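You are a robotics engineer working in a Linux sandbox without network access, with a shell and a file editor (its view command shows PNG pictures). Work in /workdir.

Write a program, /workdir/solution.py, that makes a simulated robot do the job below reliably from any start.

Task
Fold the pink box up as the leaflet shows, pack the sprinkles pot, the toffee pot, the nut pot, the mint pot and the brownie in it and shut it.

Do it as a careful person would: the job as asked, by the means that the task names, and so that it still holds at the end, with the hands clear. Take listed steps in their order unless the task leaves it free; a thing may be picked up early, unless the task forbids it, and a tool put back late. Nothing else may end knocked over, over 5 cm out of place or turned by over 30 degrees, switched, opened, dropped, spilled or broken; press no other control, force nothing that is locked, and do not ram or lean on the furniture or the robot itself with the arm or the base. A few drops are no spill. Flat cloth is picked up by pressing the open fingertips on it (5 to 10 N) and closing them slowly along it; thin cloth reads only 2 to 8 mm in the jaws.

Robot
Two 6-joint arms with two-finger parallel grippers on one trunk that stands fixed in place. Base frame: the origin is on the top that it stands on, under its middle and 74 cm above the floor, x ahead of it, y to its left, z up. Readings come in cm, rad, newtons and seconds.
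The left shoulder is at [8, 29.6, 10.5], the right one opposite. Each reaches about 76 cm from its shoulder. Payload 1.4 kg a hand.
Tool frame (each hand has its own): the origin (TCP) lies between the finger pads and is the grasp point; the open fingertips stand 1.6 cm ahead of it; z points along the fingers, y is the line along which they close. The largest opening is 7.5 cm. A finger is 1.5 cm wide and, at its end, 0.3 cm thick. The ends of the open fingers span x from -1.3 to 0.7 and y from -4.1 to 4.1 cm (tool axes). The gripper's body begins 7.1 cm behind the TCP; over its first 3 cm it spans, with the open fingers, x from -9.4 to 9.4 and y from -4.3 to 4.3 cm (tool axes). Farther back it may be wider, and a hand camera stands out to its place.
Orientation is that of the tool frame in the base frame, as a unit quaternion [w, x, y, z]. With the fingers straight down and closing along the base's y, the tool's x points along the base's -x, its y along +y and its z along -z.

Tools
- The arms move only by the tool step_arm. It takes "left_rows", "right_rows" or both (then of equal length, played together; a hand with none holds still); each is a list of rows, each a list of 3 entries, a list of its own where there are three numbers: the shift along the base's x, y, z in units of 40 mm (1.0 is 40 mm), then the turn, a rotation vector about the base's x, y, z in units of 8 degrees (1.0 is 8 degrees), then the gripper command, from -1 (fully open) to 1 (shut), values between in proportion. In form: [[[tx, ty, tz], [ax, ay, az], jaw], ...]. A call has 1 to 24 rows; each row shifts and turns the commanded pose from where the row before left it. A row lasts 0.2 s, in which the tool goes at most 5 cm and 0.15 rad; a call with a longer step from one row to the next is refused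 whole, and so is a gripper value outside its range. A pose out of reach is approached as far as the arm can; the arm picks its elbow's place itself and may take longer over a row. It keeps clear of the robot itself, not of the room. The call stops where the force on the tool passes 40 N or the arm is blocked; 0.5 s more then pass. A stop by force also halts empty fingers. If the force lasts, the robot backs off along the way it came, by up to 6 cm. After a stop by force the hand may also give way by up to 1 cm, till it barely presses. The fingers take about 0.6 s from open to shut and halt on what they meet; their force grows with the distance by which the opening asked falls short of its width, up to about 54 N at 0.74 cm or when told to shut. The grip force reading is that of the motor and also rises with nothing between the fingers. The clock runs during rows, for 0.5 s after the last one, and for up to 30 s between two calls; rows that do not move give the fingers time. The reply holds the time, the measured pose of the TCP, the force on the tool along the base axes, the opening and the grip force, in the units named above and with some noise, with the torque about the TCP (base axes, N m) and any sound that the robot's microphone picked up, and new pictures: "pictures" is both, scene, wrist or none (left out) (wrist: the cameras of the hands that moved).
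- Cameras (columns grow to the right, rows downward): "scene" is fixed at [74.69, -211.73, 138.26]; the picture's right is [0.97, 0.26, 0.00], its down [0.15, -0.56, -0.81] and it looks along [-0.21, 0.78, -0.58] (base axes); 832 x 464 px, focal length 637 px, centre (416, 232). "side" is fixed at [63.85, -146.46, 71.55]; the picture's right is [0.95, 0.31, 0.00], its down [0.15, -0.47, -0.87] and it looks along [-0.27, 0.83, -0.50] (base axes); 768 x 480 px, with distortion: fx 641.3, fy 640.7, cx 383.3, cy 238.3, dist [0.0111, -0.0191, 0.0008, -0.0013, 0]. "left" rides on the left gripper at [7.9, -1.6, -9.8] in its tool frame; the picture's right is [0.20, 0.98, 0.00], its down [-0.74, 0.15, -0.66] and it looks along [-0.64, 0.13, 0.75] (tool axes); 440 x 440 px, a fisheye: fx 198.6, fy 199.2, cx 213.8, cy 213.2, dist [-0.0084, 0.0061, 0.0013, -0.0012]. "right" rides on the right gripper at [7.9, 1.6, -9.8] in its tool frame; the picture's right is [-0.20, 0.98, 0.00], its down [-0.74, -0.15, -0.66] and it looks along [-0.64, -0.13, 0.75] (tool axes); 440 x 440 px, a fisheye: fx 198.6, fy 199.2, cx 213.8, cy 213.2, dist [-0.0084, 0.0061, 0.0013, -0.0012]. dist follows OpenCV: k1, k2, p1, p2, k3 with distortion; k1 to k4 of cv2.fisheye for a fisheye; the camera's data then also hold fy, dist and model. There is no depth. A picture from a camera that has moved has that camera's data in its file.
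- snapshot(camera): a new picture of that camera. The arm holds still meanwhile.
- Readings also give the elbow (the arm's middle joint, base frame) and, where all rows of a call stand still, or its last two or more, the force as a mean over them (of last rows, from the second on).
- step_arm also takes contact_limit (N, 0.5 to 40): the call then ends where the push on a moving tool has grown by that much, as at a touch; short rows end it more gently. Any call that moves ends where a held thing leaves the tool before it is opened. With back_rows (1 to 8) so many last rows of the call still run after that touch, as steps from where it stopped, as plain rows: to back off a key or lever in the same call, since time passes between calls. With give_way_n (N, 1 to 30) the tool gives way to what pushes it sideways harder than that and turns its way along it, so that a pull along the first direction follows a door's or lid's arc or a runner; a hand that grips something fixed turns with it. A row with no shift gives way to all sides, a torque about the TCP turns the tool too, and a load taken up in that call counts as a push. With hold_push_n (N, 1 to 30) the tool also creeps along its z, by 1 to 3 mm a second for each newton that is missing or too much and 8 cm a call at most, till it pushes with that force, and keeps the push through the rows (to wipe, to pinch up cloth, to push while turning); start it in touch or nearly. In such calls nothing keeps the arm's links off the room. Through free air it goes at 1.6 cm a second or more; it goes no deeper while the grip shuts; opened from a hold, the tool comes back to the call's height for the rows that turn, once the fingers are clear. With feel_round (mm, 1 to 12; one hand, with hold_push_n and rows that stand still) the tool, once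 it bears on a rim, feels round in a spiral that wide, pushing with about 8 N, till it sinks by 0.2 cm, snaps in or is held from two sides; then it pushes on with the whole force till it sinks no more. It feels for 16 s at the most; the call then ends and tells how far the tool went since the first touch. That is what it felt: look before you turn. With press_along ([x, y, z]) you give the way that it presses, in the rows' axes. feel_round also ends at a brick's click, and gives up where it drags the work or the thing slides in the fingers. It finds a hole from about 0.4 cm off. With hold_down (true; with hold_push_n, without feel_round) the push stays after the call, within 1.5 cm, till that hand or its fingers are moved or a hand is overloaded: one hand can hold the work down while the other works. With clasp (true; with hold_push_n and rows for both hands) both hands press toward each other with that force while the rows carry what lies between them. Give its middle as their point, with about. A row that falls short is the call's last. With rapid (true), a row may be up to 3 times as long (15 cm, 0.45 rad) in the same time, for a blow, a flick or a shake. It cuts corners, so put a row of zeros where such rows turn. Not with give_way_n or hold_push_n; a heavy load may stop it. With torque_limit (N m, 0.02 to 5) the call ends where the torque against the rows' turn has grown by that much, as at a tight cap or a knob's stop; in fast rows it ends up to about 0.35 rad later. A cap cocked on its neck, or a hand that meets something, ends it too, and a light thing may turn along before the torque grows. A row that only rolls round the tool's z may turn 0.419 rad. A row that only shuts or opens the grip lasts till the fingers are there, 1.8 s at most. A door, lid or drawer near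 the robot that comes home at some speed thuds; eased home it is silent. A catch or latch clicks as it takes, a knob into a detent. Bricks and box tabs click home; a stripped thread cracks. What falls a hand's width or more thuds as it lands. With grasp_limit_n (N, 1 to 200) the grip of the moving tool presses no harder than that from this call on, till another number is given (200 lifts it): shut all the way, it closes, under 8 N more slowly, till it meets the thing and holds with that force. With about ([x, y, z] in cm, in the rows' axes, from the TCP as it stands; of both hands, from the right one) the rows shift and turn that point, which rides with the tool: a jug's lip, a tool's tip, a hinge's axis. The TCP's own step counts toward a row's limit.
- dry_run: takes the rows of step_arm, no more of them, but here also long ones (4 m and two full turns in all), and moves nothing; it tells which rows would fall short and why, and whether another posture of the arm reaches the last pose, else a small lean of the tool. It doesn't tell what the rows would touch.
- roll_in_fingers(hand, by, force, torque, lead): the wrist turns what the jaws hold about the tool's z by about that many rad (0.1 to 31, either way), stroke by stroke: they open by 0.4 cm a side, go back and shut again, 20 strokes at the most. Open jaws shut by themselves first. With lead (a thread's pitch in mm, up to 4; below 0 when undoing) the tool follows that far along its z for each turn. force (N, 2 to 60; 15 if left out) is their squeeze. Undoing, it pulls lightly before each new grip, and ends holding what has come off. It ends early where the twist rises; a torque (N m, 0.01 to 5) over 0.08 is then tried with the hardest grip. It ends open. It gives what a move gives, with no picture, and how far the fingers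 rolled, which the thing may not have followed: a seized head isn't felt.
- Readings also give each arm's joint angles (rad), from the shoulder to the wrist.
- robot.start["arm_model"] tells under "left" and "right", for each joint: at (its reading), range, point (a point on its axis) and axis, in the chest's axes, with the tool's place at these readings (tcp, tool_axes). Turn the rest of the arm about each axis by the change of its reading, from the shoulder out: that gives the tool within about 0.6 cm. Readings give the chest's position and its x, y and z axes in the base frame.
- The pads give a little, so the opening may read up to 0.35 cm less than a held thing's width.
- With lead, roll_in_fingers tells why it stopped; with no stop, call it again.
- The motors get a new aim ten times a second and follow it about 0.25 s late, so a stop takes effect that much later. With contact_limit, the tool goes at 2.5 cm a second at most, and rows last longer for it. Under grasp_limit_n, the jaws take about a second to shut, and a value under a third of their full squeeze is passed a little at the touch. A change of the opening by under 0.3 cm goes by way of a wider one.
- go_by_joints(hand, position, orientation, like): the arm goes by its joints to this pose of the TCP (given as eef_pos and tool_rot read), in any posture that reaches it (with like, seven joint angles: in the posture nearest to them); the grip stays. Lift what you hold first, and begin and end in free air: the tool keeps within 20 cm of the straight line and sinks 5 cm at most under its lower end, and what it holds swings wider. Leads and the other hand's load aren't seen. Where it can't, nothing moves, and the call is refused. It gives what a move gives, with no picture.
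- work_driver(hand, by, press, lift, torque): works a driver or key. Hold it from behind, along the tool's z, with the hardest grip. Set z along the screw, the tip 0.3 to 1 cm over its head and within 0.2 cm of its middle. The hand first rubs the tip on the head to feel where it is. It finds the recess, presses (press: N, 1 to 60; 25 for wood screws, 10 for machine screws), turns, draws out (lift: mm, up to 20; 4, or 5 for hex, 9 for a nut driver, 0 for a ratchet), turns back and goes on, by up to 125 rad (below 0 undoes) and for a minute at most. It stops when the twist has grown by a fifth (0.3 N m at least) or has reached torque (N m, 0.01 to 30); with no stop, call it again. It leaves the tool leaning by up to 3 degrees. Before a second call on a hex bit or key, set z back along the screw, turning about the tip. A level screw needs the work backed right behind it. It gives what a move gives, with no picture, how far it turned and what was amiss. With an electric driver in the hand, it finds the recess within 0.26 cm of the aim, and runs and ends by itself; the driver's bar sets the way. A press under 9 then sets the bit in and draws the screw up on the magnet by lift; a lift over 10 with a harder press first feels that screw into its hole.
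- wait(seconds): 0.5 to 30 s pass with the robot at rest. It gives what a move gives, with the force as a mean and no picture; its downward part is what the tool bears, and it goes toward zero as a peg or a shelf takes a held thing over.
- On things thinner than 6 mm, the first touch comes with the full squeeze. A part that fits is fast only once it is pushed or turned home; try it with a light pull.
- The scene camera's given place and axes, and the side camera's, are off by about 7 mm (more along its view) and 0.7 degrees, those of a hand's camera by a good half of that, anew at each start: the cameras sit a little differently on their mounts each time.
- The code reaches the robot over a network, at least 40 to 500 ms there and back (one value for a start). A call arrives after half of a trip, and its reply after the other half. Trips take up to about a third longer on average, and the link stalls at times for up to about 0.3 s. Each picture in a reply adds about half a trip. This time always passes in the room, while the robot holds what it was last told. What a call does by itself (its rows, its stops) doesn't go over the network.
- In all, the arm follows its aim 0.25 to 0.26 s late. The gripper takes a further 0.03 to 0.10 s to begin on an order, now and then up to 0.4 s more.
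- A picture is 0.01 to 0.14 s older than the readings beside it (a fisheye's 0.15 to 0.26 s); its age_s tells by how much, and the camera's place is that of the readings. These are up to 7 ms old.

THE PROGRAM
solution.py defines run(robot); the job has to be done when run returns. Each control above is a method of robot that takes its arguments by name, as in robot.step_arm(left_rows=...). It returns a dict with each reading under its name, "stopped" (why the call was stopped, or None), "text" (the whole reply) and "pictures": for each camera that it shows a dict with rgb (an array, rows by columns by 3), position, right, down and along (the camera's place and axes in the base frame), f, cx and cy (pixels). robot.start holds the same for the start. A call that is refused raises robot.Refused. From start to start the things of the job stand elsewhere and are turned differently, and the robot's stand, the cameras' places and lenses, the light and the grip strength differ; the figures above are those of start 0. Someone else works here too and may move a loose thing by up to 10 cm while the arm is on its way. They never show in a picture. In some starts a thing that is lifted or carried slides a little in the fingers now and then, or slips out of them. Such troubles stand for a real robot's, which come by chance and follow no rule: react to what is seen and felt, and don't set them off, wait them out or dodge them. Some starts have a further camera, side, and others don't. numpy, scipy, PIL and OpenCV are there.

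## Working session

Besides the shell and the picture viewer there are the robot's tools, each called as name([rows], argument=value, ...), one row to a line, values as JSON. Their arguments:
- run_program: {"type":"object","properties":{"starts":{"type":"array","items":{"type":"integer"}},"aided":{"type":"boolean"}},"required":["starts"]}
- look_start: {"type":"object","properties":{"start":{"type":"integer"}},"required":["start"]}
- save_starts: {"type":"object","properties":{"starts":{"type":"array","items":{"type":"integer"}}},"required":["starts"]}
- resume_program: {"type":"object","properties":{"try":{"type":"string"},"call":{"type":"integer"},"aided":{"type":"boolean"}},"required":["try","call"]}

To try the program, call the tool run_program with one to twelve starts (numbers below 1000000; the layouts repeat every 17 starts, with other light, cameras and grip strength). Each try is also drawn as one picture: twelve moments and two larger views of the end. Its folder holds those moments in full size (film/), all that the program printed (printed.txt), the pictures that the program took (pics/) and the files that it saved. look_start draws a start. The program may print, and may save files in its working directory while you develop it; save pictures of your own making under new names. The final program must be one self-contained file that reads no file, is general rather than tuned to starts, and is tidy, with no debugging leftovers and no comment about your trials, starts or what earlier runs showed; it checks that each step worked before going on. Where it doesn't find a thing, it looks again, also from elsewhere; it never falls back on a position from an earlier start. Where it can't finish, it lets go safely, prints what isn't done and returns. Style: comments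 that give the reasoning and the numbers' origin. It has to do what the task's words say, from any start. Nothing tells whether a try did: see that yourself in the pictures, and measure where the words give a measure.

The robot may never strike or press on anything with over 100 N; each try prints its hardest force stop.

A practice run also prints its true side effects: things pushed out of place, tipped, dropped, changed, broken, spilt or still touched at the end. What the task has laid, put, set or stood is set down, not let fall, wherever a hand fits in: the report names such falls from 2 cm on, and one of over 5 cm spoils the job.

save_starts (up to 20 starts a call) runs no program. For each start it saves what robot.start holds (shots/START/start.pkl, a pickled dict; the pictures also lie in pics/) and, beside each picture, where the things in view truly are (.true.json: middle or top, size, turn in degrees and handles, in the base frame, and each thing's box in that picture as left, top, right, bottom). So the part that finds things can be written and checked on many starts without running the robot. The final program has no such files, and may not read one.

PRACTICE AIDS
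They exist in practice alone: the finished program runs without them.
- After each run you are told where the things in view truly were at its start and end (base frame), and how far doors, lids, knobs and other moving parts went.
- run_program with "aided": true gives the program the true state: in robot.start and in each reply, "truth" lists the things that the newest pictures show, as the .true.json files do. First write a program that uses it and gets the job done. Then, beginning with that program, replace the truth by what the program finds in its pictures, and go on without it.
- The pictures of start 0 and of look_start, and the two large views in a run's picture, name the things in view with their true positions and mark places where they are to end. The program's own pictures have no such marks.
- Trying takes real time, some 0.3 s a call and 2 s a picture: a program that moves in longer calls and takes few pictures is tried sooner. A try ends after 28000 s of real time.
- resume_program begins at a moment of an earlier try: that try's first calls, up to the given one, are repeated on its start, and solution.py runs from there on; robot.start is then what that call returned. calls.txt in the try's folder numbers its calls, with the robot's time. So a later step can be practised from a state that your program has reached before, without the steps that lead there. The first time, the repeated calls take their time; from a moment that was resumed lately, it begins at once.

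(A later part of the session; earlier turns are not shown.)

View /workdir/m.png

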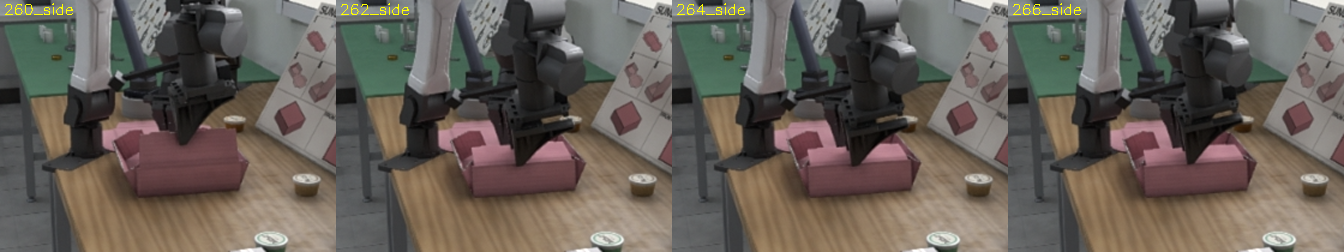

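```bash
cd /workdir && ls src dev runs && wc -l src/*.py dev/*.py
```

```text
dev:
cam.py
card.py
common.py
dbg.py
e1.py
e10.py
e2.py
e3.py
e4.py
e5.py
e6.py
e7.py
e8.py
e9.py
hooks.py
kin.py
lay.py
lib0.py
mock.py
mont.py
rect.py
t1.py
t2.py
t3.py
t4.py
t5.py
t6.py
t7.py
t8.py
t9.py
vis.py

runs:
003_start8
004_start8
005_start6
005_start8
006_start8
007_start8
008_start3
009_start3
010_start3
011_start3
012_start8
013_start16
013_start8
013_start9
014_start3
014_start8
015_start3
016_start3
017_start3
018_start3
019_start3
020_start3
021_start3
022_start3
023_start3
024_start3
025_start3
026_start3
027_start3
028_start3
029_start3
030_start3
031_start3
032_start3
033_start3
034_start3
035_start3
036_start3
037_start3
038_start3
039_start3

src:
00_head.py
10_vision.py
20_hand.py
30_fold.py
  122 src/00_head.py
  227 src/10_vision.py
  220 src/20_hand.py
  208 src/30_fold.py
   24 dev/cam.py
  181 dev/card.py
   15 dev/common.py
   13 dev/dbg.py
   10 dev/e1.py
    8 dev/e10.py
   21 dev/e2.py
    6 dev/e3.py
    9 dev/e4.py
   18 dev/e5.py
   17 dev/e6.py
    9 dev/e7.py
    8 dev/e8.py
    9 dev/e9.py
   72 dev/hooks.py
   35 dev/kin.py
   21 dev/lay.py
   59 dev/lib0.py
   40 dev/mock.py
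   16 dev/mont.py
   17 dev/rect.py
   15 dev/t1.py
   26 dev/t2.py
   12 dev/t3.py
   44 dev/t4.py
   11 dev/t5.py
   12 dev/t6.py
   12 dev/t7.py
   16 dev/t8.py
    7 dev/t9.py
   42 dev/vis.py
 1582 total
```

```bash
cd /workdir && cat src/00_head.py src/10_vision.py
```

```text
import math

import cv2
import numpy as np
from scipy.spatial.transform import Rotation

X, Y, Z = np.eye(3)


class GiveUp(Exception):
    """A step cannot be done; the text says which."""


class Stopped(Exception):
    """A move has not got to its end."""


def unit(v):
    v = np.asarray(v, float)
    return v / np.linalg.norm(v)


def exp(v):
    """Rotation matrix of a rotation vector in radians."""
    return cv2.Rodrigues(np.asarray(v, float))[0]


def log(R):
    return Rotation.from_matrix(R).as_rotvec()


def rot(axis, degrees):
    return exp(unit(axis) * math.radians(degrees))


def frame(z, x):
    """Tool axes with the fingers along z and the camera as near to x as can be."""
    z = unit(z)
    x = unit(x - z * (x @ z))
    return np.stack([x, np.cross(z, x), z], 1)


def heading(degrees):
    return np.array([math.cos(math.radians(degrees)), math.sin(math.radians(degrees)), 0.0])


def bearing(v):
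    return math.degrees(math.atan2(v[1], v[0]))


def wrap(degrees, period=360):
    return (degrees + period / 2) % period - period / 2


# ---------------------------------------------------------------- the arm's geometry
# Lengths and ranges are those of robot.start["arm_model"] for the right arm.
# The left arm is its mirror image and is worked in a mirrored world.
SHOULDER = np.array([6.0, -30.0, 10.5])
UPPER_ARM, FOREARM, FOREARM_BEND, WRIST_LINK = 26.4, 25.224, 0.2402, 7.4
WRIST_TO_TCP = np.array([4.4, 0.0, 16.62])
JOINT_LOW = np.array([-2.583, -1.536, FOREARM_BEND, -1.536, 0.035, -2.059])
JOINT_HIGH = np.array([3.019, 2.059, 3.054, 1.536, 3.107, 2.059])


def joints(p, R):
    """Joint angles for a tool pose, with each joint's axis and a point on it."""
    wrist = p - R @ WRIST_TO_TCP
    w = wrist - SHOULDER
    q1 = math.atan2(w[1], w[0])
    out, side = np.array([math.cos(q1), math.sin(q1), 0]), np.array([-math.sin(q1), math.cos(q1), 0])
    z = R[:, 2]
    pitch = math.atan2(z @ out, z[2]) % (2 * math.pi)
    link = math.sin(pitch) * out + math.cos(pitch) * Z
    u, v = (w - WRIST_LINK * link) @ out - 2, (w - WRIST_LINK * link)[2]
    cos_elbow = (u * u + v * v - UPPER_ARM ** 2 - FOREARM ** 2) / (2 * UPPER_ARM * FOREARM)
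    elbow = math.acos(min(1, max(-1, cos_elbow)))
    q2 = math.atan2(u, v) - math.atan2(FOREARM * math.sin(elbow), UPPER_ARM + FOREARM * math.cos(elbow))
    q3 = elbow + FOREARM_BEND
    x0 = math.cos(pitch) * out - math.sin(pitch) * Z
    y0 = np.cross(z, x0)
    q = np.array([q1, q2, q3, pitch - q2 - q3, math.acos(min(1, max(-1, z @ side))),
                  math.atan2(R[:, 0] @ y0, R[:, 0] @ x0)])
    p2 = SHOULDER + 2 * out
    p3 = p2 + UPPER_ARM * (math.sin(q2) * out + math.cos(q2) * Z)
    return q, np.array([Z, side, side, side, x0, z]), np.array([SHOULDER, p2, p3, wrist - WRIST_LINK * link, wrist, wrist])


def forward(q):
    """The tool pose for these joint angles."""
    out, side = heading(math.degrees(q[0])), heading(math.degrees(q[0]) + 90)
    def along(angle): return math.sin(angle) * out + math.cos(angle) * Z
    pitch = q[1] + q[2] + q[3]
    wrist = SHOULDER + 2 * out + UPPER_ARM * along(q[1]) + FOREARM * along(q[1] + q[2] - FOREARM_BEND) + WRIST_LINK * along(pitch)
    z = math.sin(q[4]) * along(pitch) + math.cos(q[4]) * side
    R = exp(q[5] * z) @ frame(z, along(pitch + math.pi / 2))
    return wrist + R @ WRIST_TO_TCP, R


def outward(p):
    """The level direction from the shoulder to this point."""
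    return unit((p - SHOULDER) * [1, 1, 0])


def margin(p, R):
    """How far (rad) the nearest joint is from its stop, or the hand's camera from the arm's own foot (15 cm count as 1)."""
    q = joints(p, R)[0]; camera = p + R @ [7.9, 1.6, -9.8] - SHOULDER
    return min((q - JOINT_LOW).min(), (JOINT_HIGH - q).min(), (math.hypot(*camera[:2]) - 9.5) / 15)



# N cm per rad, measured by pressing a fingertip on the table.
STIFFNESS = np.array([200.0, 300, 350, 18, 17, 8]) * 100


def loaded(p, R, force, point):
    """The pose to ask for, so that the soft joints stand at (p, R) while the tool presses with this force at this point."""
    _, axes, at = joints(p, R)
    give = np.cross(axes, point - at) @ force / STIFFNESS
    for j in range(5, -1, -1):
        H = exp(give[j] * axes[j])
        p, R = at[j] + H @ (p - at[j]), H @ R
    return p, R
# ---------------------------------------------------------------- cameras
class Camera:
    """A picture with its lens; R (columns: right, down, along) and p place it."""
    def __init__(s, pic):
        s.rgb = pic['rgb']; s.pic = pic
        s.p = np.array(pic['position'], float)
        u, _, vt = np.linalg.svd(np.stack([pic['right'], pic['down'], pic['along']], 1).astype(float))
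        s.R = u @ vt
        s.f = np.array([pic['f'], pic.get('fy', pic['f'])]); s.c = np.array([pic['cx'], pic['cy']])
        s.model = pic.get('model'); s.k = pic.get('dist')
    def lens(s, Q):
        x, y, z = Q[..., 0], Q[..., 1], Q[..., 2]
        if s.model == 'fisheye':
            r = np.hypot(x, y) + 1e-9; t = np.arctan2(r, z); k = s.k; t2 = np.minimum(t * t, 2.0)
            g = t * (1 + t2 * (k[0] + t2 * (k[1] + t2 * (k[2] + t2 * k[3])))) / r
            a, b = x * g, y * g
        else:
            z = np.maximum(z, 1e-3); a, b = x / z, y / z
            if s.model == 'radial':
                k1, k2, p1, p2, k3 = s.k; r2 = np.minimum(a * a + b * b, 1.5); g = 1 + r2 * (k1 + r2 * (k2 + r2 * k3))
                a, b = a * g + 2 * p1 * a * b + p2 * (r2 + 2 * a * a), b * g + p1 * (r2 + 2 * b * b) + 2 * p2 * a * b
        return np.stack([a, b], -1) * s.f + s.c
    def project(s, P): return s.lens((np.asarray(P, float) - s.p) @ s.R)
    def local_rays(s, uv):
        want = (np.asarray(uv, float) - s.c) / s.f; ab = want.copy()
        for _ in range(6):
            if s.model == 'fisheye':
                t = np.linalg.norm(ab, axis=-1, keepdims=True) + 1e-9
                Q = np.concatenate([ab / t * np.sin(t), np.cos(t)], -1)
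            else:
                Q = np.concatenate([ab, np.ones_like(ab[..., :1])], -1)
            ab += want - (s.lens(Q) - s.c) / s.f
        return Q / np.linalg.norm(Q, axis=-1, keepdims=True)
    def rays(s, uv): return s.local_rays(uv) @ s.R.T
    def on_plane(s, uv, z):
        d = s.rays(uv); return s.p + d * ((z - s.p[2]) / d[..., 2:3])
def sample(img, uv):
    uv = np.asarray(uv, np.float32); sh = uv.shape[:-1]; uv = uv.reshape(-1, 2)
    n = len(uv); pad = -n % 256
    m = np.vstack([uv, np.zeros((pad, 2), np.float32)]).reshape(-1, 256, 2)
    out = cv2.remap(img, m[..., 0], m[..., 1], cv2.INTER_LINEAR, borderMode=cv2.BORDER_REPLICATE)
    return out.reshape(n + pad, -1)[:n].reshape(sh + img.shape[2:])
# ---------------------------------------------------------------- the blank
# Box frame: origin on the table under the middle of the base, +y toward the lid, z up.
CARD = 0.3
def make_panels():
    """name -> (parent, point on the crease, direction from the crease to the free edge, outline)."""
    def both(half): return half + [(-x, y) for x, y in half[::-1]]
    P = {'base': (None, None, None, both([(8.65, -9.15), (8.65, 9.15)])),
         'front': ('base', (0, -9.15), (0, -1), both([(8.65, -14.27), (8.65, -9.15)])),
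         'top': ('front', (0, -14.27), (0, -1), both([(8.3, -14.94), (8.35, -14.27)])),
         'inner': ('top', (0, -14.94), (0, -1), both([(3.05, -19.8), (3.1, -20.1), (6.3, -20.1), (6.35, -19.8), (8.05, -19.8), (8.3, -14.94)])),
         'back': ('base', (0, 9.15), (0, 1), both([(8.65, 9.15), (8.65, 14.28)])),
         'lid': ('back', (0, 14.28), (0, 1), both([(8.25, 14.28), (8.25, 31.6)])),
         'flap': ('lid', (0, 31.6), (0, 1), both([(7.75, 31.6), (7.0, 35.8)]))}
    for s, n in ((-1, 'L'), (1, 'R')):
        def m(points): return [(s * x, y) for x, y in points]
        P['side' + n] = ('base', (s * 8.65, 0), (s, 0), m([(8.65, -8.8), (13.8, -8.8), (13.8, 8.8), (8.65, 8.8)]))
        for e, w in ((-1, 'earF'), (1, 'earB')):
            P[w + n] = ('side' + n, (0, e * 8.8), (0, e), m([(9.05, e * 8.8), (13.6, e * 8.8), (13.6, e * 12.75), (12.65, e * 14.72), (9.05, e * 14.72)]))
        P['wing' + n] = ('lid', (s * 8.25, 0), (s, 0), m([(8.25, 14.85), (9.0, 15.0), (10.0, 15.65), (10.8, 16.5), (11.8, 18.0), (12.6, 19.6), (12.6, 29.3), (8.25, 31.0)]))
    return P
PANELS = make_panels()
NAMES = list(PANELS)
CREASES = NAMES[1:]
SLOTS = [[(s * 2.92, -8.73), (s * 6.53, -8.73), (s * 6.53, -8.28), (s * 2.92, -8.28)] for s in (-1, 1)]
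GRID, CORNER = 20, np.array([-15.0, -21.0])
def make_map():
    ids = np.full((58 * GRID, 30 * GRID), -1, np.int16)
    for i, poly in [(i, PANELS[n][3]) for i, n in enumerate(NAMES)] + [(-1, q) for q in SLOTS]:
        cv2.fillPoly(ids, [np.round((np.array(poly) - CORNER) * GRID).astype(np.int32)], i)
    return ids
ID_MAP = make_map()
def panel_at(xy):
    ij = np.round(np.clip((np.asarray(xy) - CORNER) * GRID, 0, np.array(ID_MAP.shape[::-1]) - 1)).astype(int)
    return ID_MAP[ij[..., 1], ij[..., 0]]
def make_edges(step=0.45):
    """Points along every outline: panel, place, outward normal, kind (0 cut, 1 crease, 2 slit)."""
    out = []
    for i, poly, hole in [(i, PANELS[n][3], False) for i, n in enumerate(NAMES)] + [(0, q, True) for q in SLOTS]:
        poly = np.array(poly, float); nxt = np.roll(poly, -1, 0)
        turn = np.sign(np.sum(poly[:, 0] * nxt[:, 1] - poly[:, 1] * nxt[:, 0])) * (-1 if hole else 1)
        for a, b in zip(poly, nxt):
            L = np.linalg.norm(b - a)
            if L < 0.4: continue
            n = turn * np.array([b[1] - a[1], a[0] - b[0]]) / L; k = max(1, int(L / step))
            for t in (np.arange(k) + 0.5) / k:
                q = a + (b - a) * t; j = panel_at(q + 0.1 * n)
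                if j >= 0:
                    if PANELS[NAMES[j]][0] == NAMES[i] and 'top' not in (NAMES[i], NAMES[j]): out.append([i, *q, *n, 1])
                else: out.append([i, *q, *n, 0])
    out = np.array(out)
    return out[:, 0].astype(int), out[:, 1:3], out[:, 3:5], out[:, 5].astype(int)
E_PANEL, E_XY, E_NORMAL, E_KIND = make_edges()
def axis_of(name):
    _, at, out, _ = PANELS[name]
    return np.array([*at, CARD / 2]), np.array([out[1], -out[0], 0.0])
def placements(angles):
    """Rotation and shift of each panel (flat place -> box frame) for these crease angles in degrees."""
    Rs, ts = [np.eye(3)], [np.zeros(3)]
    for name in NAMES[1:]:
        k = NAMES.index(PANELS[name][0]); at, ax = axis_of(name); H = rot(ax, angles.get(name, 0.0))
        Rs.append(Rs[k] @ H); ts.append(Rs[k] @ (at - H @ at) + ts[k])
    return np.array(Rs), np.array(ts)
def first_hit(Rs, ts, eye, d):
    """Distance along the rays d to the nearest card face, and its panel (-1: none)."""
    o = np.einsum('kji,kj->ki', Rs, eye - ts); dl = np.einsum('kji,nj->kni', Rs, d)
    dz = np.where(np.abs(dl[..., 2]) < 1e-6, 1e-6, dl[..., 2]); best = np.full(dz.shape, np.inf)
    for face in (0.0, CARD / 2, CARD):
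        t = (face - o[:, 2:3]) / dz
        hit = (t > 0) & (panel_at(o[:, None, :2] + t[..., None] * dl[..., :2]) == np.arange(len(Rs))[:, None])
        best = np.where(hit, np.minimum(best, t), best)
    t = best.min(0)
    return t, np.where(np.isfinite(t), best.argmin(0), -1)
def descendants(name):
    out = [name]
    for n in NAMES:
        if PANELS[n][0] in out: out.append(n)
    return [NAMES.index(n) for n in out]
class View(Camera):
    def __init__(s, pic):
        super().__init__(pic)
        im = s.rgb.astype(np.float32); h, w = im.shape[:2]
        s.light = cv2.GaussianBlur(im.mean(2), (0, 0), 0.7)
        s.pink = cv2.GaussianBlur(im[..., 0] + im[..., 2] - 2 * im[..., 1], (0, 0), 0.8)
        s.open = np.zeros((h, w), np.uint8)
        if s.model == 'fisheye': cv2.circle(s.open, tuple(np.round(s.c).astype(int)), 214, 1, -1)
        else: s.open[:] = 1
        s.open[:2] = s.open[-2:] = 0; s.open[:, :2] = s.open[:, -2:] = 0
        s.open = s.open.astype(np.float32)
    def block(s, polygons):
        for poly in polygons: cv2.fillPoly(s.open, [np.round(poly).astype(np.int32)], 0)
def edge_points(view, R, p, angles):
    """The model's edges as the camera (R, p in the box frame) would see them."""
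    Rs, ts = placements(angles); Rk, tk = Rs[E_PANEL], ts[E_PANEL]
    eye = np.einsum('nji,nj->ni', Rk, p - tk); above = eye[:, 2] > CARD / 2
    # Where a cut along the flutes shows, the pink ends at the far face of the card; a cut across them is not pink.
    facing = (np.sum((eye[:, :2] - E_XY) * E_NORMAL, 1) > 0) & (E_KIND == 0) & (np.abs(E_NORMAL[:, 0]) < 0.7)
    flat = np.column_stack([E_XY, np.where(above ^ facing, CARD, 0.0)])
    P = np.einsum('nij,nj->ni', Rk, flat) + tk
    along = np.einsum('nij,nj->ni', Rk[:, :, :2], E_NORMAL[:, ::-1] * [-1, 1])
    mid = np.einsum('nij,nj->ni', Rk, np.column_stack([E_XY - 0.3 * E_NORMAL, np.full(len(P), CARD / 2)])) + tk
    uv = view.lens((P - p) @ R); tang = view.lens((P + 0.1 * along - p) @ R) - uv
    size = np.linalg.norm(tang, axis=1) + 1e-9
    n = tang[:, ::-1] * [-1, 1] / size[:, None]
    n *= np.where(np.sum(n * (view.lens((mid - p) @ R) - uv), 1) > 0, -1, 1)[:, None]
    dist = np.linalg.norm(P - p, axis=1)
    seen = (sample(view.open, uv) > 0.99) & (((P - p) @ R)[:, 2] > 0.2 * dist) & (size > 0.12)
    k = np.flatnonzero(seen)
    near, who = first_hit(Rs, ts, p, view.local_rays(uv[k] - 1.0 * n[k]) @ R.T)
    far, behind = first_hit(Rs, ts, p, view.local_rays(uv[k] + 1.5 * n[k]) @ R.T)
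    ok = (who == E_PANEL[k]) & ((E_KIND[k] == 1) | (far > dist[k] + 0.2))
    k, behind = k[ok], behind[ok]
    return dict(k=k, P=P[k], uv=uv[k], n=n[k], behind=behind, Rs=Rs, ts=ts, dist=dist[k])
def search(view, e, reach, fine):
    """Offset along each normal to the best edge in the picture, and its weight."""
    step = 0.5 if reach < 6 else 1.0; s = np.arange(-reach - 3, reach + 3 + 1e-6, step); m = int(round(3 / step))
    uv = e['uv'][:, None] + s[None, :, None] * e['n'][:, None]
    pink, light, free = sample(view.pink, uv), sample(view.light, uv), sample(view.open, uv)
    def at(a, d): d = int(round(d / step)); return a[:, m + d:a.shape[1] - m + d]
    free = np.minimum(at(free, -2), at(free, 2)) > 0.99
    inside = at(light, -2) + 8
    kind = E_KIND[e['k']]; cut = (kind == 0) & (e['behind'] < 0)
    score = np.zeros_like(inside)
    score[cut] = ((at(pink, -1) - at(pink, 1)) / np.maximum(at(pink, -3), 15) * (at(pink, -2) / inside > 0.18) * (at(pink, 3) < 0.7 * at(pink, -3)))[cut] / 0.5
    if fine:
        both = (at(pink, -2) / inside > 0.18) & (at(pink, 2) / (at(light, 2) + 8) > 0.18)
        crease = kind == 1; over = (kind == 0) & ~cut
        score[crease] = ((at(light, -3) + at(light, 3) - 2 * at(light, 0)) / inside * both)[crease] / 0.12
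        score[over] = (np.abs(at(light, -1) - at(light, 1)) / inside * both)[over] / 0.08
    score *= free; off = s[m:len(s) - m]
    i = np.argmax(np.minimum(score, 1.5) * (1 - 0.3 * (off / reach) ** 2) + 0.01 * score, 1); row = np.arange(len(i))
    i = np.clip(i, 1, len(off) - 2)
    for _ in range(3): i = np.clip(i + (score[row, i + 1] > score[row, i]) - (score[row, i - 1] > score[row, i]), 1, len(off) - 2)
    a, b, c = score[row, i - 1], score[row, i], score[row, i + 1]
    good = (b > 0.4) & (b >= a) & (b >= c)
    return off[i] + step * 0.5 * (a - c) / np.minimum(a - 2 * b + c, -1e-6) * good, np.where(good, np.minimum(b, 1), 0) * np.where(cut, 1, 0.6)
def fit_card(view, R, p, cov, angles, reaches):
    """Camera pose in the box frame and crease angles that lay the model on the picture; cov is their spread beforehand."""
    angles = dict(angles); names = CREASES; x = np.zeros(6 + len(names)); prior = np.linalg.inv(cov)
    for reach in reaches:
        e = edge_points(view, R, p, angles)
        if len(e['k']) < 8: return None
        d, w = search(view, e, reach, reach < 6)
        Q = (e['P'] - p) @ R
        G = np.stack([np.sum((view.lens(Q + 0.01 * a) - e['uv']) * e['n'], 1) / 0.01 for a in np.eye(3)], 1) @ R.T
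        cols = [np.cross(G, e['P'] - p), -G]
        for n in names:
            k = NAMES.index(n); at, ax = axis_of(n)
            move = np.cross(e['Rs'][k] @ ax, e['P'] - e['Rs'][k] @ at - e['ts'][k])
            cols.append((np.sum(G * move, 1) * np.isin(E_PANEL[e['k']], descendants(n)))[:, None])
        J = np.hstack(cols); dx = np.zeros(len(x)); noise = max(reach / 8, 0.5)
        for wide in (6, 3, 2, 1.5, 1.2, 1.2):
            W = w / (1 + ((d - J @ dx) / (noise * wide)) ** 2) ** 2 / (2 * noise) ** 2
            A = J.T @ (J * W[:, None]) + prior
            dx = np.linalg.solve(A, J.T @ (W * d) - prior @ x)
        x += dx; R = exp(dx[:3]) @ R; p = p + dx[3:6]
        for n, a in zip(names, dx[6:]): angles[n] = angles.get(n, 0.0) + math.degrees(a)
    res = d - J @ dx; hit = (w > 0) & (np.abs(res) < 1.2)
    # An outline against the table nearly always shows; a crease or an edge against other card often does not.
    plain = (E_KIND[e['k']] == 0) & (e['behind'] < 0)
    score = np.where(plain, np.where(hit, 1.0, -1.0), np.where(hit, 0.6, -0.25)).sum()
    return dict(R=R, p=p, angles=angles, e=e, res=res, hit=hit, plain=plain, score=score, cov=np.linalg.inv(A), x=x)
def hand_outline(opening, view, tool_R, tool_p, grow=0.45):
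    """Picture polygons that the hand itself covers."""
    out = []
    def px(P): return view.project(np.array(P, float) @ tool_R.T + tool_p)
    for s in (-1, 1):
        h = opening / 2; pts = []
        for z, x0, x1, t in ((1.6 + grow, -1.3, 0.7, 0.3), (-1, -2.8, 1.0, 1.2), (-4, -5, 1.4, 2.2), (-7, -6, 1.8, 3.2)):
            pts += [(x, s * y, z) for x in (x0 - grow, x1 + grow) for y in (h - grow, h + t + grow)]
        out.append(cv2.convexHull(px(pts).astype(np.float32))[:, 0])
    out.append(np.array([(110, 285), (335, 275), (335, 350), (300, 440), (170, 440), (110, 345)]) - [214, 213] + view.c)
    return out
APEX = np.array([0.6, 0.15, 1.6])
def find_apex(view, guess):
    """The topmost point of the dark finger near this pixel, or None if the ground behind it is dark too."""
    k = 4; us, vs = np.meshgrid(np.arange(-22, 22, 1 / k), np.arange(-18, 26, 1 / k))
    patch = sample(view.light, np.stack([us, vs], -1) + guess)
    dark = np.percentile(patch[-10 * k:], 12); bright = np.percentile(patch[:8 * k], 40)
    if bright < 1.7 * dark + 10: return None
    n, label, stats, _ = cv2.connectedComponentsWithStats((patch < 0.6 * dark + 0.4 * bright).astype(np.uint8))
    if n < 2: return None
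    rows, cols = np.nonzero(label == 1 + np.argmax(stats[1:, 4]))
    top = rows < rows.min() + 2 * k
    if rows.min() == 0 or np.ptp(cols[top]) > 7 * k or np.ptp(cols[rows < rows.min() + 8 * k]) > 13 * k: return None
    return guess + [us[0, 0] + cols[top].mean() / k, vs[0, 0] + rows.min() / k]
```

```bash
cd /workdir && cat src/20_hand.py
```

```text
# ---------------------------------------------------------------- one hand
TIP = 1.6
MIRROR = np.diag([1.0, -1.0, 1.0])
# State of the calibration: 6 joint offsets, 3 sags, camera mount (3 turns, 3 shifts), box x, y, yaw, its creases.
JOINTS, SAG, TURN, SHIFT, BOX, FOLDS = slice(0, 6), slice(6, 9), slice(9, 12), slice(12, 15), slice(15, 18), slice(18, None)
STATE = 18 + len(CREASES)


# The hand's outermost points in tool axes: open fingertips, body, camera.
HULL = np.array([(x, y, z) for y in (-4.3, 4.3) for x, z in ((0, 1.7), (-9.4, -7.1), (2, -7.1))] + [(10, y, -9) for y in (-1, 4)])


def lowest(p, R):
    return p[2] + (HULL @ R[2]).min()


def hover(p, R, over):
    """This pose raised till the hand is so high over the table; tilted outward where the wrist's stop calls for it."""
    for tilt in range(0, 50, 4):
        Q = rot(np.cross(outward(p), Z), tilt) @ R
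        q = p + Z * max(0, over - lowest(p, Q))
        if margin(q, Q) > 0.05: return q, Q
    return p + Z * max(0, over - lowest(p, R)), R


def mirrored(name):
    return name[:-1] + {'L': 'R', 'R': 'L'}.get(name[-1], name[-1])


class Hand:
    """Moves one arm in true coordinates, and learns from the box how these differ from the readings."""
    def __init__(s, robot, name):
        s.robot, s.name = robot, name
        s.M = MIRROR if name == 'left' else np.eye(3)
        s.x = np.zeros(STATE); s.x[SAG] = np.radians([0.14, 0.27, 0.55])
        s.P = np.diag(np.r_[np.radians([1.0, 2, 2, 2.5, 2.5, 3]), np.radians([0.06, 0.12, 0.3]), np.radians([0.5] * 3), [0.4] * 3, 2, 2, 0.1, [0.002] * len(CREASES)] ** 2)
        s.read(robot.start); s.sync(); s.gap = s.opening; s.limit = None

    def read(s, reply):
        s.reply = reply; w, *v = reply[s.name + '_tool_rot']
        s.read_p = s.M @ np.array(reply[s.name + '_eef_pos'], float)
        s.read_R = s.M @ Rotation.from_quat([*v, w]).as_matrix() @ s.M
        s.force = s.M @ np.array(reply[s.name + '_wrist_force'], float)
        s.opening = reply[s.name + '_opening']

    def picture(s, pic):
        if s.name == 'right': return pic
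        pic = dict(pic, rgb=np.ascontiguousarray(pic['rgb'][:, ::-1]), cx=pic['rgb'].shape[1] - 1 - pic['cx'])
        for key, sign in (('position', 1), ('right', -1), ('down', 1), ('along', 1)): pic[key] = sign * MIRROR @ pic[key]
        if pic.get('model') == 'radial': pic['dist'] = np.array(pic['dist']) * [1, 1, 1, -1, 1]
        return pic

    @staticmethod
    def levers(p, R):
        _, axes, at = joints(p, R)
        masses = ((1.2, (at[1] + at[2]) / 2, 1), (1.0, (at[2] + at[3]) / 2, 2), (0.6, at[4], 3), (0.9, p - 12 * R[:, 2], 3))
        out = np.cross(axes[1], Z)
        return axes, at, np.array([sum(0.0981 * m * ((c - at[j]) @ out) for m, c, last in masses if j <= last) for j in (1, 2, 3)])

    def bent(s, p, R, sign):
        """Reading -> truth (sign 1), truth -> reading (sign -1)."""
        axes, at, torque = s.levers(p, R); d = s.x[JOINTS].copy(); d[1:4] += s.x[SAG] * torque
        for j in range(5, -1, -1):
            H = exp(sign * d[j] * axes[j]); p, R = at[j] + H @ (p - at[j]), H @ R
        return p, R

    def pose(s): return s.bent(s.read_p, s.read_R, 1)

    def sync(s):
        s.cmd = s.read_p, s.read_R; s.bias = np.zeros(6)

    def aim(s): return s.bent(*s.cmd, 1)

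    def move(s, way, speed=3.0, turn=7.0, rest=0, picture=False, trimmed=False, may_stop=False, **options):
        """Through the poses (place, axes, gap; None: as before) at cm and degrees a row. Returns why it stopped."""
        p0, R0 = s.aim(); g0 = s.gap; steps = []
        if way and not trimmed: s.bias = np.zeros(6)
        for p, R, g in way:
            p, R, g = (p0 if p is None else p + s.bias[:3]), (R0 if R is None else exp(s.bias[3:]) @ R), (g0 if g is None else g)
            r = log(R @ R0.T); n = max(1, math.ceil(max(np.linalg.norm(p - p0) / speed, math.degrees(np.linalg.norm(r)) / turn) - 1e-6))
            steps += [(*s.bent(p0 + (p - p0) * t, exp(r * t) @ R0, -1), g0 + (g - g0) * t) for t in np.arange(1, n + 1) / n]
            p0, R0, g0 = p, R, g
        steps += [steps[-1] if steps else (*s.cmd, s.gap)] * rest
        CHECK(s, steps)
        while steps:
            part, steps, rows = steps[:24], steps[24:], []
            for p, R, g in part:
                turned = log(s.M @ R @ s.cmd[1].T @ s.M)
                rows.append([(s.M @ (p - s.cmd[0]) / 4).tolist(), (np.degrees(turned) / 8).tolist(), float(np.clip(1 - g / 3.75, -1, 1))])
                s.cmd, s.gap = (p, R), g
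            s.read(s.robot.step_arm(**{s.name + '_rows': rows}, pictures='wrist' if picture and not steps else 'none', **options))
            why = s.reply['stopped'] or ('out of reach' if 'out of reach' in s.reply['text'] else None)
            if why:
                s.sync(); break
        if way or why: SHOW(s)
        if why and not may_stop: raise Stopped(why)
        return why

    def go(s, p=None, R=None, gap=None, **options): return s.move([(p, R, gap)], **options)

    def trim(s, p, R, **options):
        """In free air: take out what the joints' friction left of the way."""
        q, Q = s.pose(); a, A = s.aim(); s.bias = np.r_[a - q, log(A @ Q.T)]
        return s.go(p, R, rest=1, trimmed=True, **options)

    def settle(s, p, R, gap=None, within=0.13, **options):
        why = s.go(p, R, gap, **options)
        for _ in range(3):
            if why or np.linalg.norm(s.pose()[0] - p) < within: break
            why = s.trim(p, R)
        return why

    def travel(s, p, R, gap=None, over=9.0, **options):
        """Up, across by the joints (which keeps them off their stops), and down to this pose."""
        a, b = hover(*s.pose(), over), hover(p, R, over)
        qa, qb = joints(*a)[0], joints(*b)[0]
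        n = max(1, math.ceil(np.abs(qb - qa).max() / 0.12))
        across = [hover(*forward(qa + (qb - qa) * t), over) for t in np.arange(1, n + 1) / n]
        return s.move([(*a, None)] + [(*q, gap) for q in across] + [(p, R, gap)], **{'speed': 4.0, 'turn': 8.0, **options})

    def draw_in(s, toward=None):
        """Fold the arm to 25 cm from its shoulder, where it can swing past the leaflet; then swing it to this bearing."""
        for b in [joints(*s.pose())[0][0]] + ([] if toward is None else [math.radians(toward)]):
            s.travel(*forward([b, -0.37, 1.94, 1.07, math.pi / 2, 0]), 7.5, grasp_limit_n=200)

    # ---- the box frame
    def box(s): return np.array([*s.x[BOX][:2], 0.0]), rot(Z, math.degrees(s.x[BOX][2]))

    def at(s, *q):
        c, B = s.box(); return c + B @ np.array(q, float).ravel()

    def dir(s, *v): return s.box()[1] @ np.array(v, float).ravel()

    def on(s, panel, p, R, box=None, **angles):
        """Where a pose given on the flat blank gets to with this panel, for the box's present or given place."""
        Rs, ts = placements({**s.angles, **angles}); k = NAMES.index(panel); c, B = box or s.box()
        return c + B @ (Rs[k] @ np.array(p, float) + ts[k]), B @ Rs[k] @ R

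    def put(s, box):
        s.x[BOX] = *box[0][:2], math.radians(bearing(box[1][:, 0]))

    @property
    def angles(s): return dict(zip(CREASES, np.degrees(s.x[FOLDS])))

    def expect(s, spread=8.0, **angles):
        """These creases have been bent to about these angles."""
        for name, a in angles.items():
            i = 18 + CREASES.index(name); s.x[i] = math.radians(a)
            s.P[i, :] = s.P[:, i] = 0; s.P[i, i] = math.radians(spread) ** 2

    def hear(s, other):
        """Take over what the other hand knows of the box; in the mirrored world left and right change places."""
        s.x[BOX] = other.x[BOX] * [1, -1, -1] + [0, 0, math.pi]
        s.P[BOX, :] = s.P[:, BOX] = 0; s.loosen(1.5, 2.5)
        s.expect(1.5, **{mirrored(n): a for n, a in other.angles.items()})

    def loosen(s, cm, degrees):
        s.P[BOX, BOX] += np.diag([cm, cm, math.radians(degrees)]) ** 2

    # ---- seeing
    def view(s, fresh=True):
        if fresh: s.move([], rest=1, picture=True)
        pic = s.picture(s.reply['pictures'][s.name]); told = Camera(pic)
        v = View(pic); v.opening = s.opening; v.read_pose = s.read_p, s.read_R
        v.mount = s.read_R.T @ (told.p - s.read_p), s.read_R.T @ told.R
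        s.place(v)
        v.block(hand_outline(s.opening, v, v.tool_R, v.tool_p))
        return v

    def place(s, v):
        v.tool_p, v.tool_R = s.bent(*v.read_pose, 1)
        v.p, v.R = v.tool_p + v.tool_R @ (v.mount[0] + s.x[SHIFT]), v.tool_R @ exp(s.x[TURN]) @ v.mount[1]

    def learn_mount(s, views):
        """The fingertips' place in the picture tells how the camera sits on its mount."""
        for side in (-1, 1):
            for _ in range(2):
                found = []
                for v in views:
                    tip = APEX * [1, side, 1] + [0, side * v.opening / 2, 0]
                    def pixel(x): return v.lens((tip - v.mount[0] - x[SHIFT]) @ exp(x[TURN]) @ v.mount[1])
                    a = find_apex(v, pixel(s.x))
                    if a is not None: found.append(a - pixel(s.x))
            if not found: continue
            H = np.stack([(pixel(s.x + 1e-4 * e) - pixel(s.x)) / 1e-4 for e in np.eye(STATE)], 1)
            K = s.P @ H.T @ np.linalg.inv(H @ s.P @ H.T + 0.7 ** 2 * np.eye(2))
            s.x = s.x + K @ np.median(found, 0); s.P = s.P - K @ H @ s.P

    def fit(s, v):
        """Lay the box on this picture, and learn from it. The box stands on the table and the hand is free."""
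        s.place(v); c, B = s.box(); axes, at, torque = s.levers(v.tool_p, v.tool_R)
        H = np.zeros((6, STATE)); H[:, JOINTS] = np.vstack([axes.T, np.cross(axes, v.p - at).T])
        H[:, SAG] = H[:, 1:4] * torque; H[:3, TURN] = H[3:, SHIFT] = v.tool_R
        H[3:5, 15:17] = -np.eye(2); H[:, 17] = -np.r_[Z, np.cross(Z, v.p - c)]
        H = np.vstack([B.T @ H[:3], B.T @ H[3:], np.eye(STATE)[FOLDS]])
        # What the model leaves out acts mostly as play in the wrist.
        play = H[:, 3:6] * math.radians(0.2)
        C = H @ s.P @ H.T + play @ play.T + np.diag([math.radians(0.1) ** 2] * 3 + [0.06 ** 2] * 3 + [math.radians(0.2) ** 2] * len(CREASES))
        f = fit_card(v, B.T @ v.R, B.T @ (v.p - c), C, s.angles, (30, 22, 14, 8, 5, 3, 2.5))
        if f is None: return None
        K = s.P @ H.T @ np.linalg.inv(C)
        s.x = s.x + K @ f['x']; s.P = s.P - K @ (C - f['cov']) @ K.T; s.P = (s.P + s.P.T) / 2
        return f

    def study(s, views, moved=(1.0, 2.0), **unsure):
        """Fit the views after something has moved. unsure: crease -> angles that it may have, the likeliest first."""
        s.loosen(*moved); x, P = s.x.copy(), s.P.copy()
        def attempt(guess):
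            s.x, s.P = x.copy(), P.copy(); s.expect(**guess)
            fits = [s.fit(v) for v in views]
            return sum(f['score'] for f in fits if f), guess, s.x, s.P, fits
        top = attempt({name: guesses[0] for name, guesses in unsure.items()})
        for name, guesses in unsure.items():
            for a in guesses[1:]:
                other = attempt({**top[1], name: a})
                if other[0] > top[0] + 4: top = other
        _, _, s.x, s.P, fits = top
        FIT(s, views, fits, unsure)
        return fits
```

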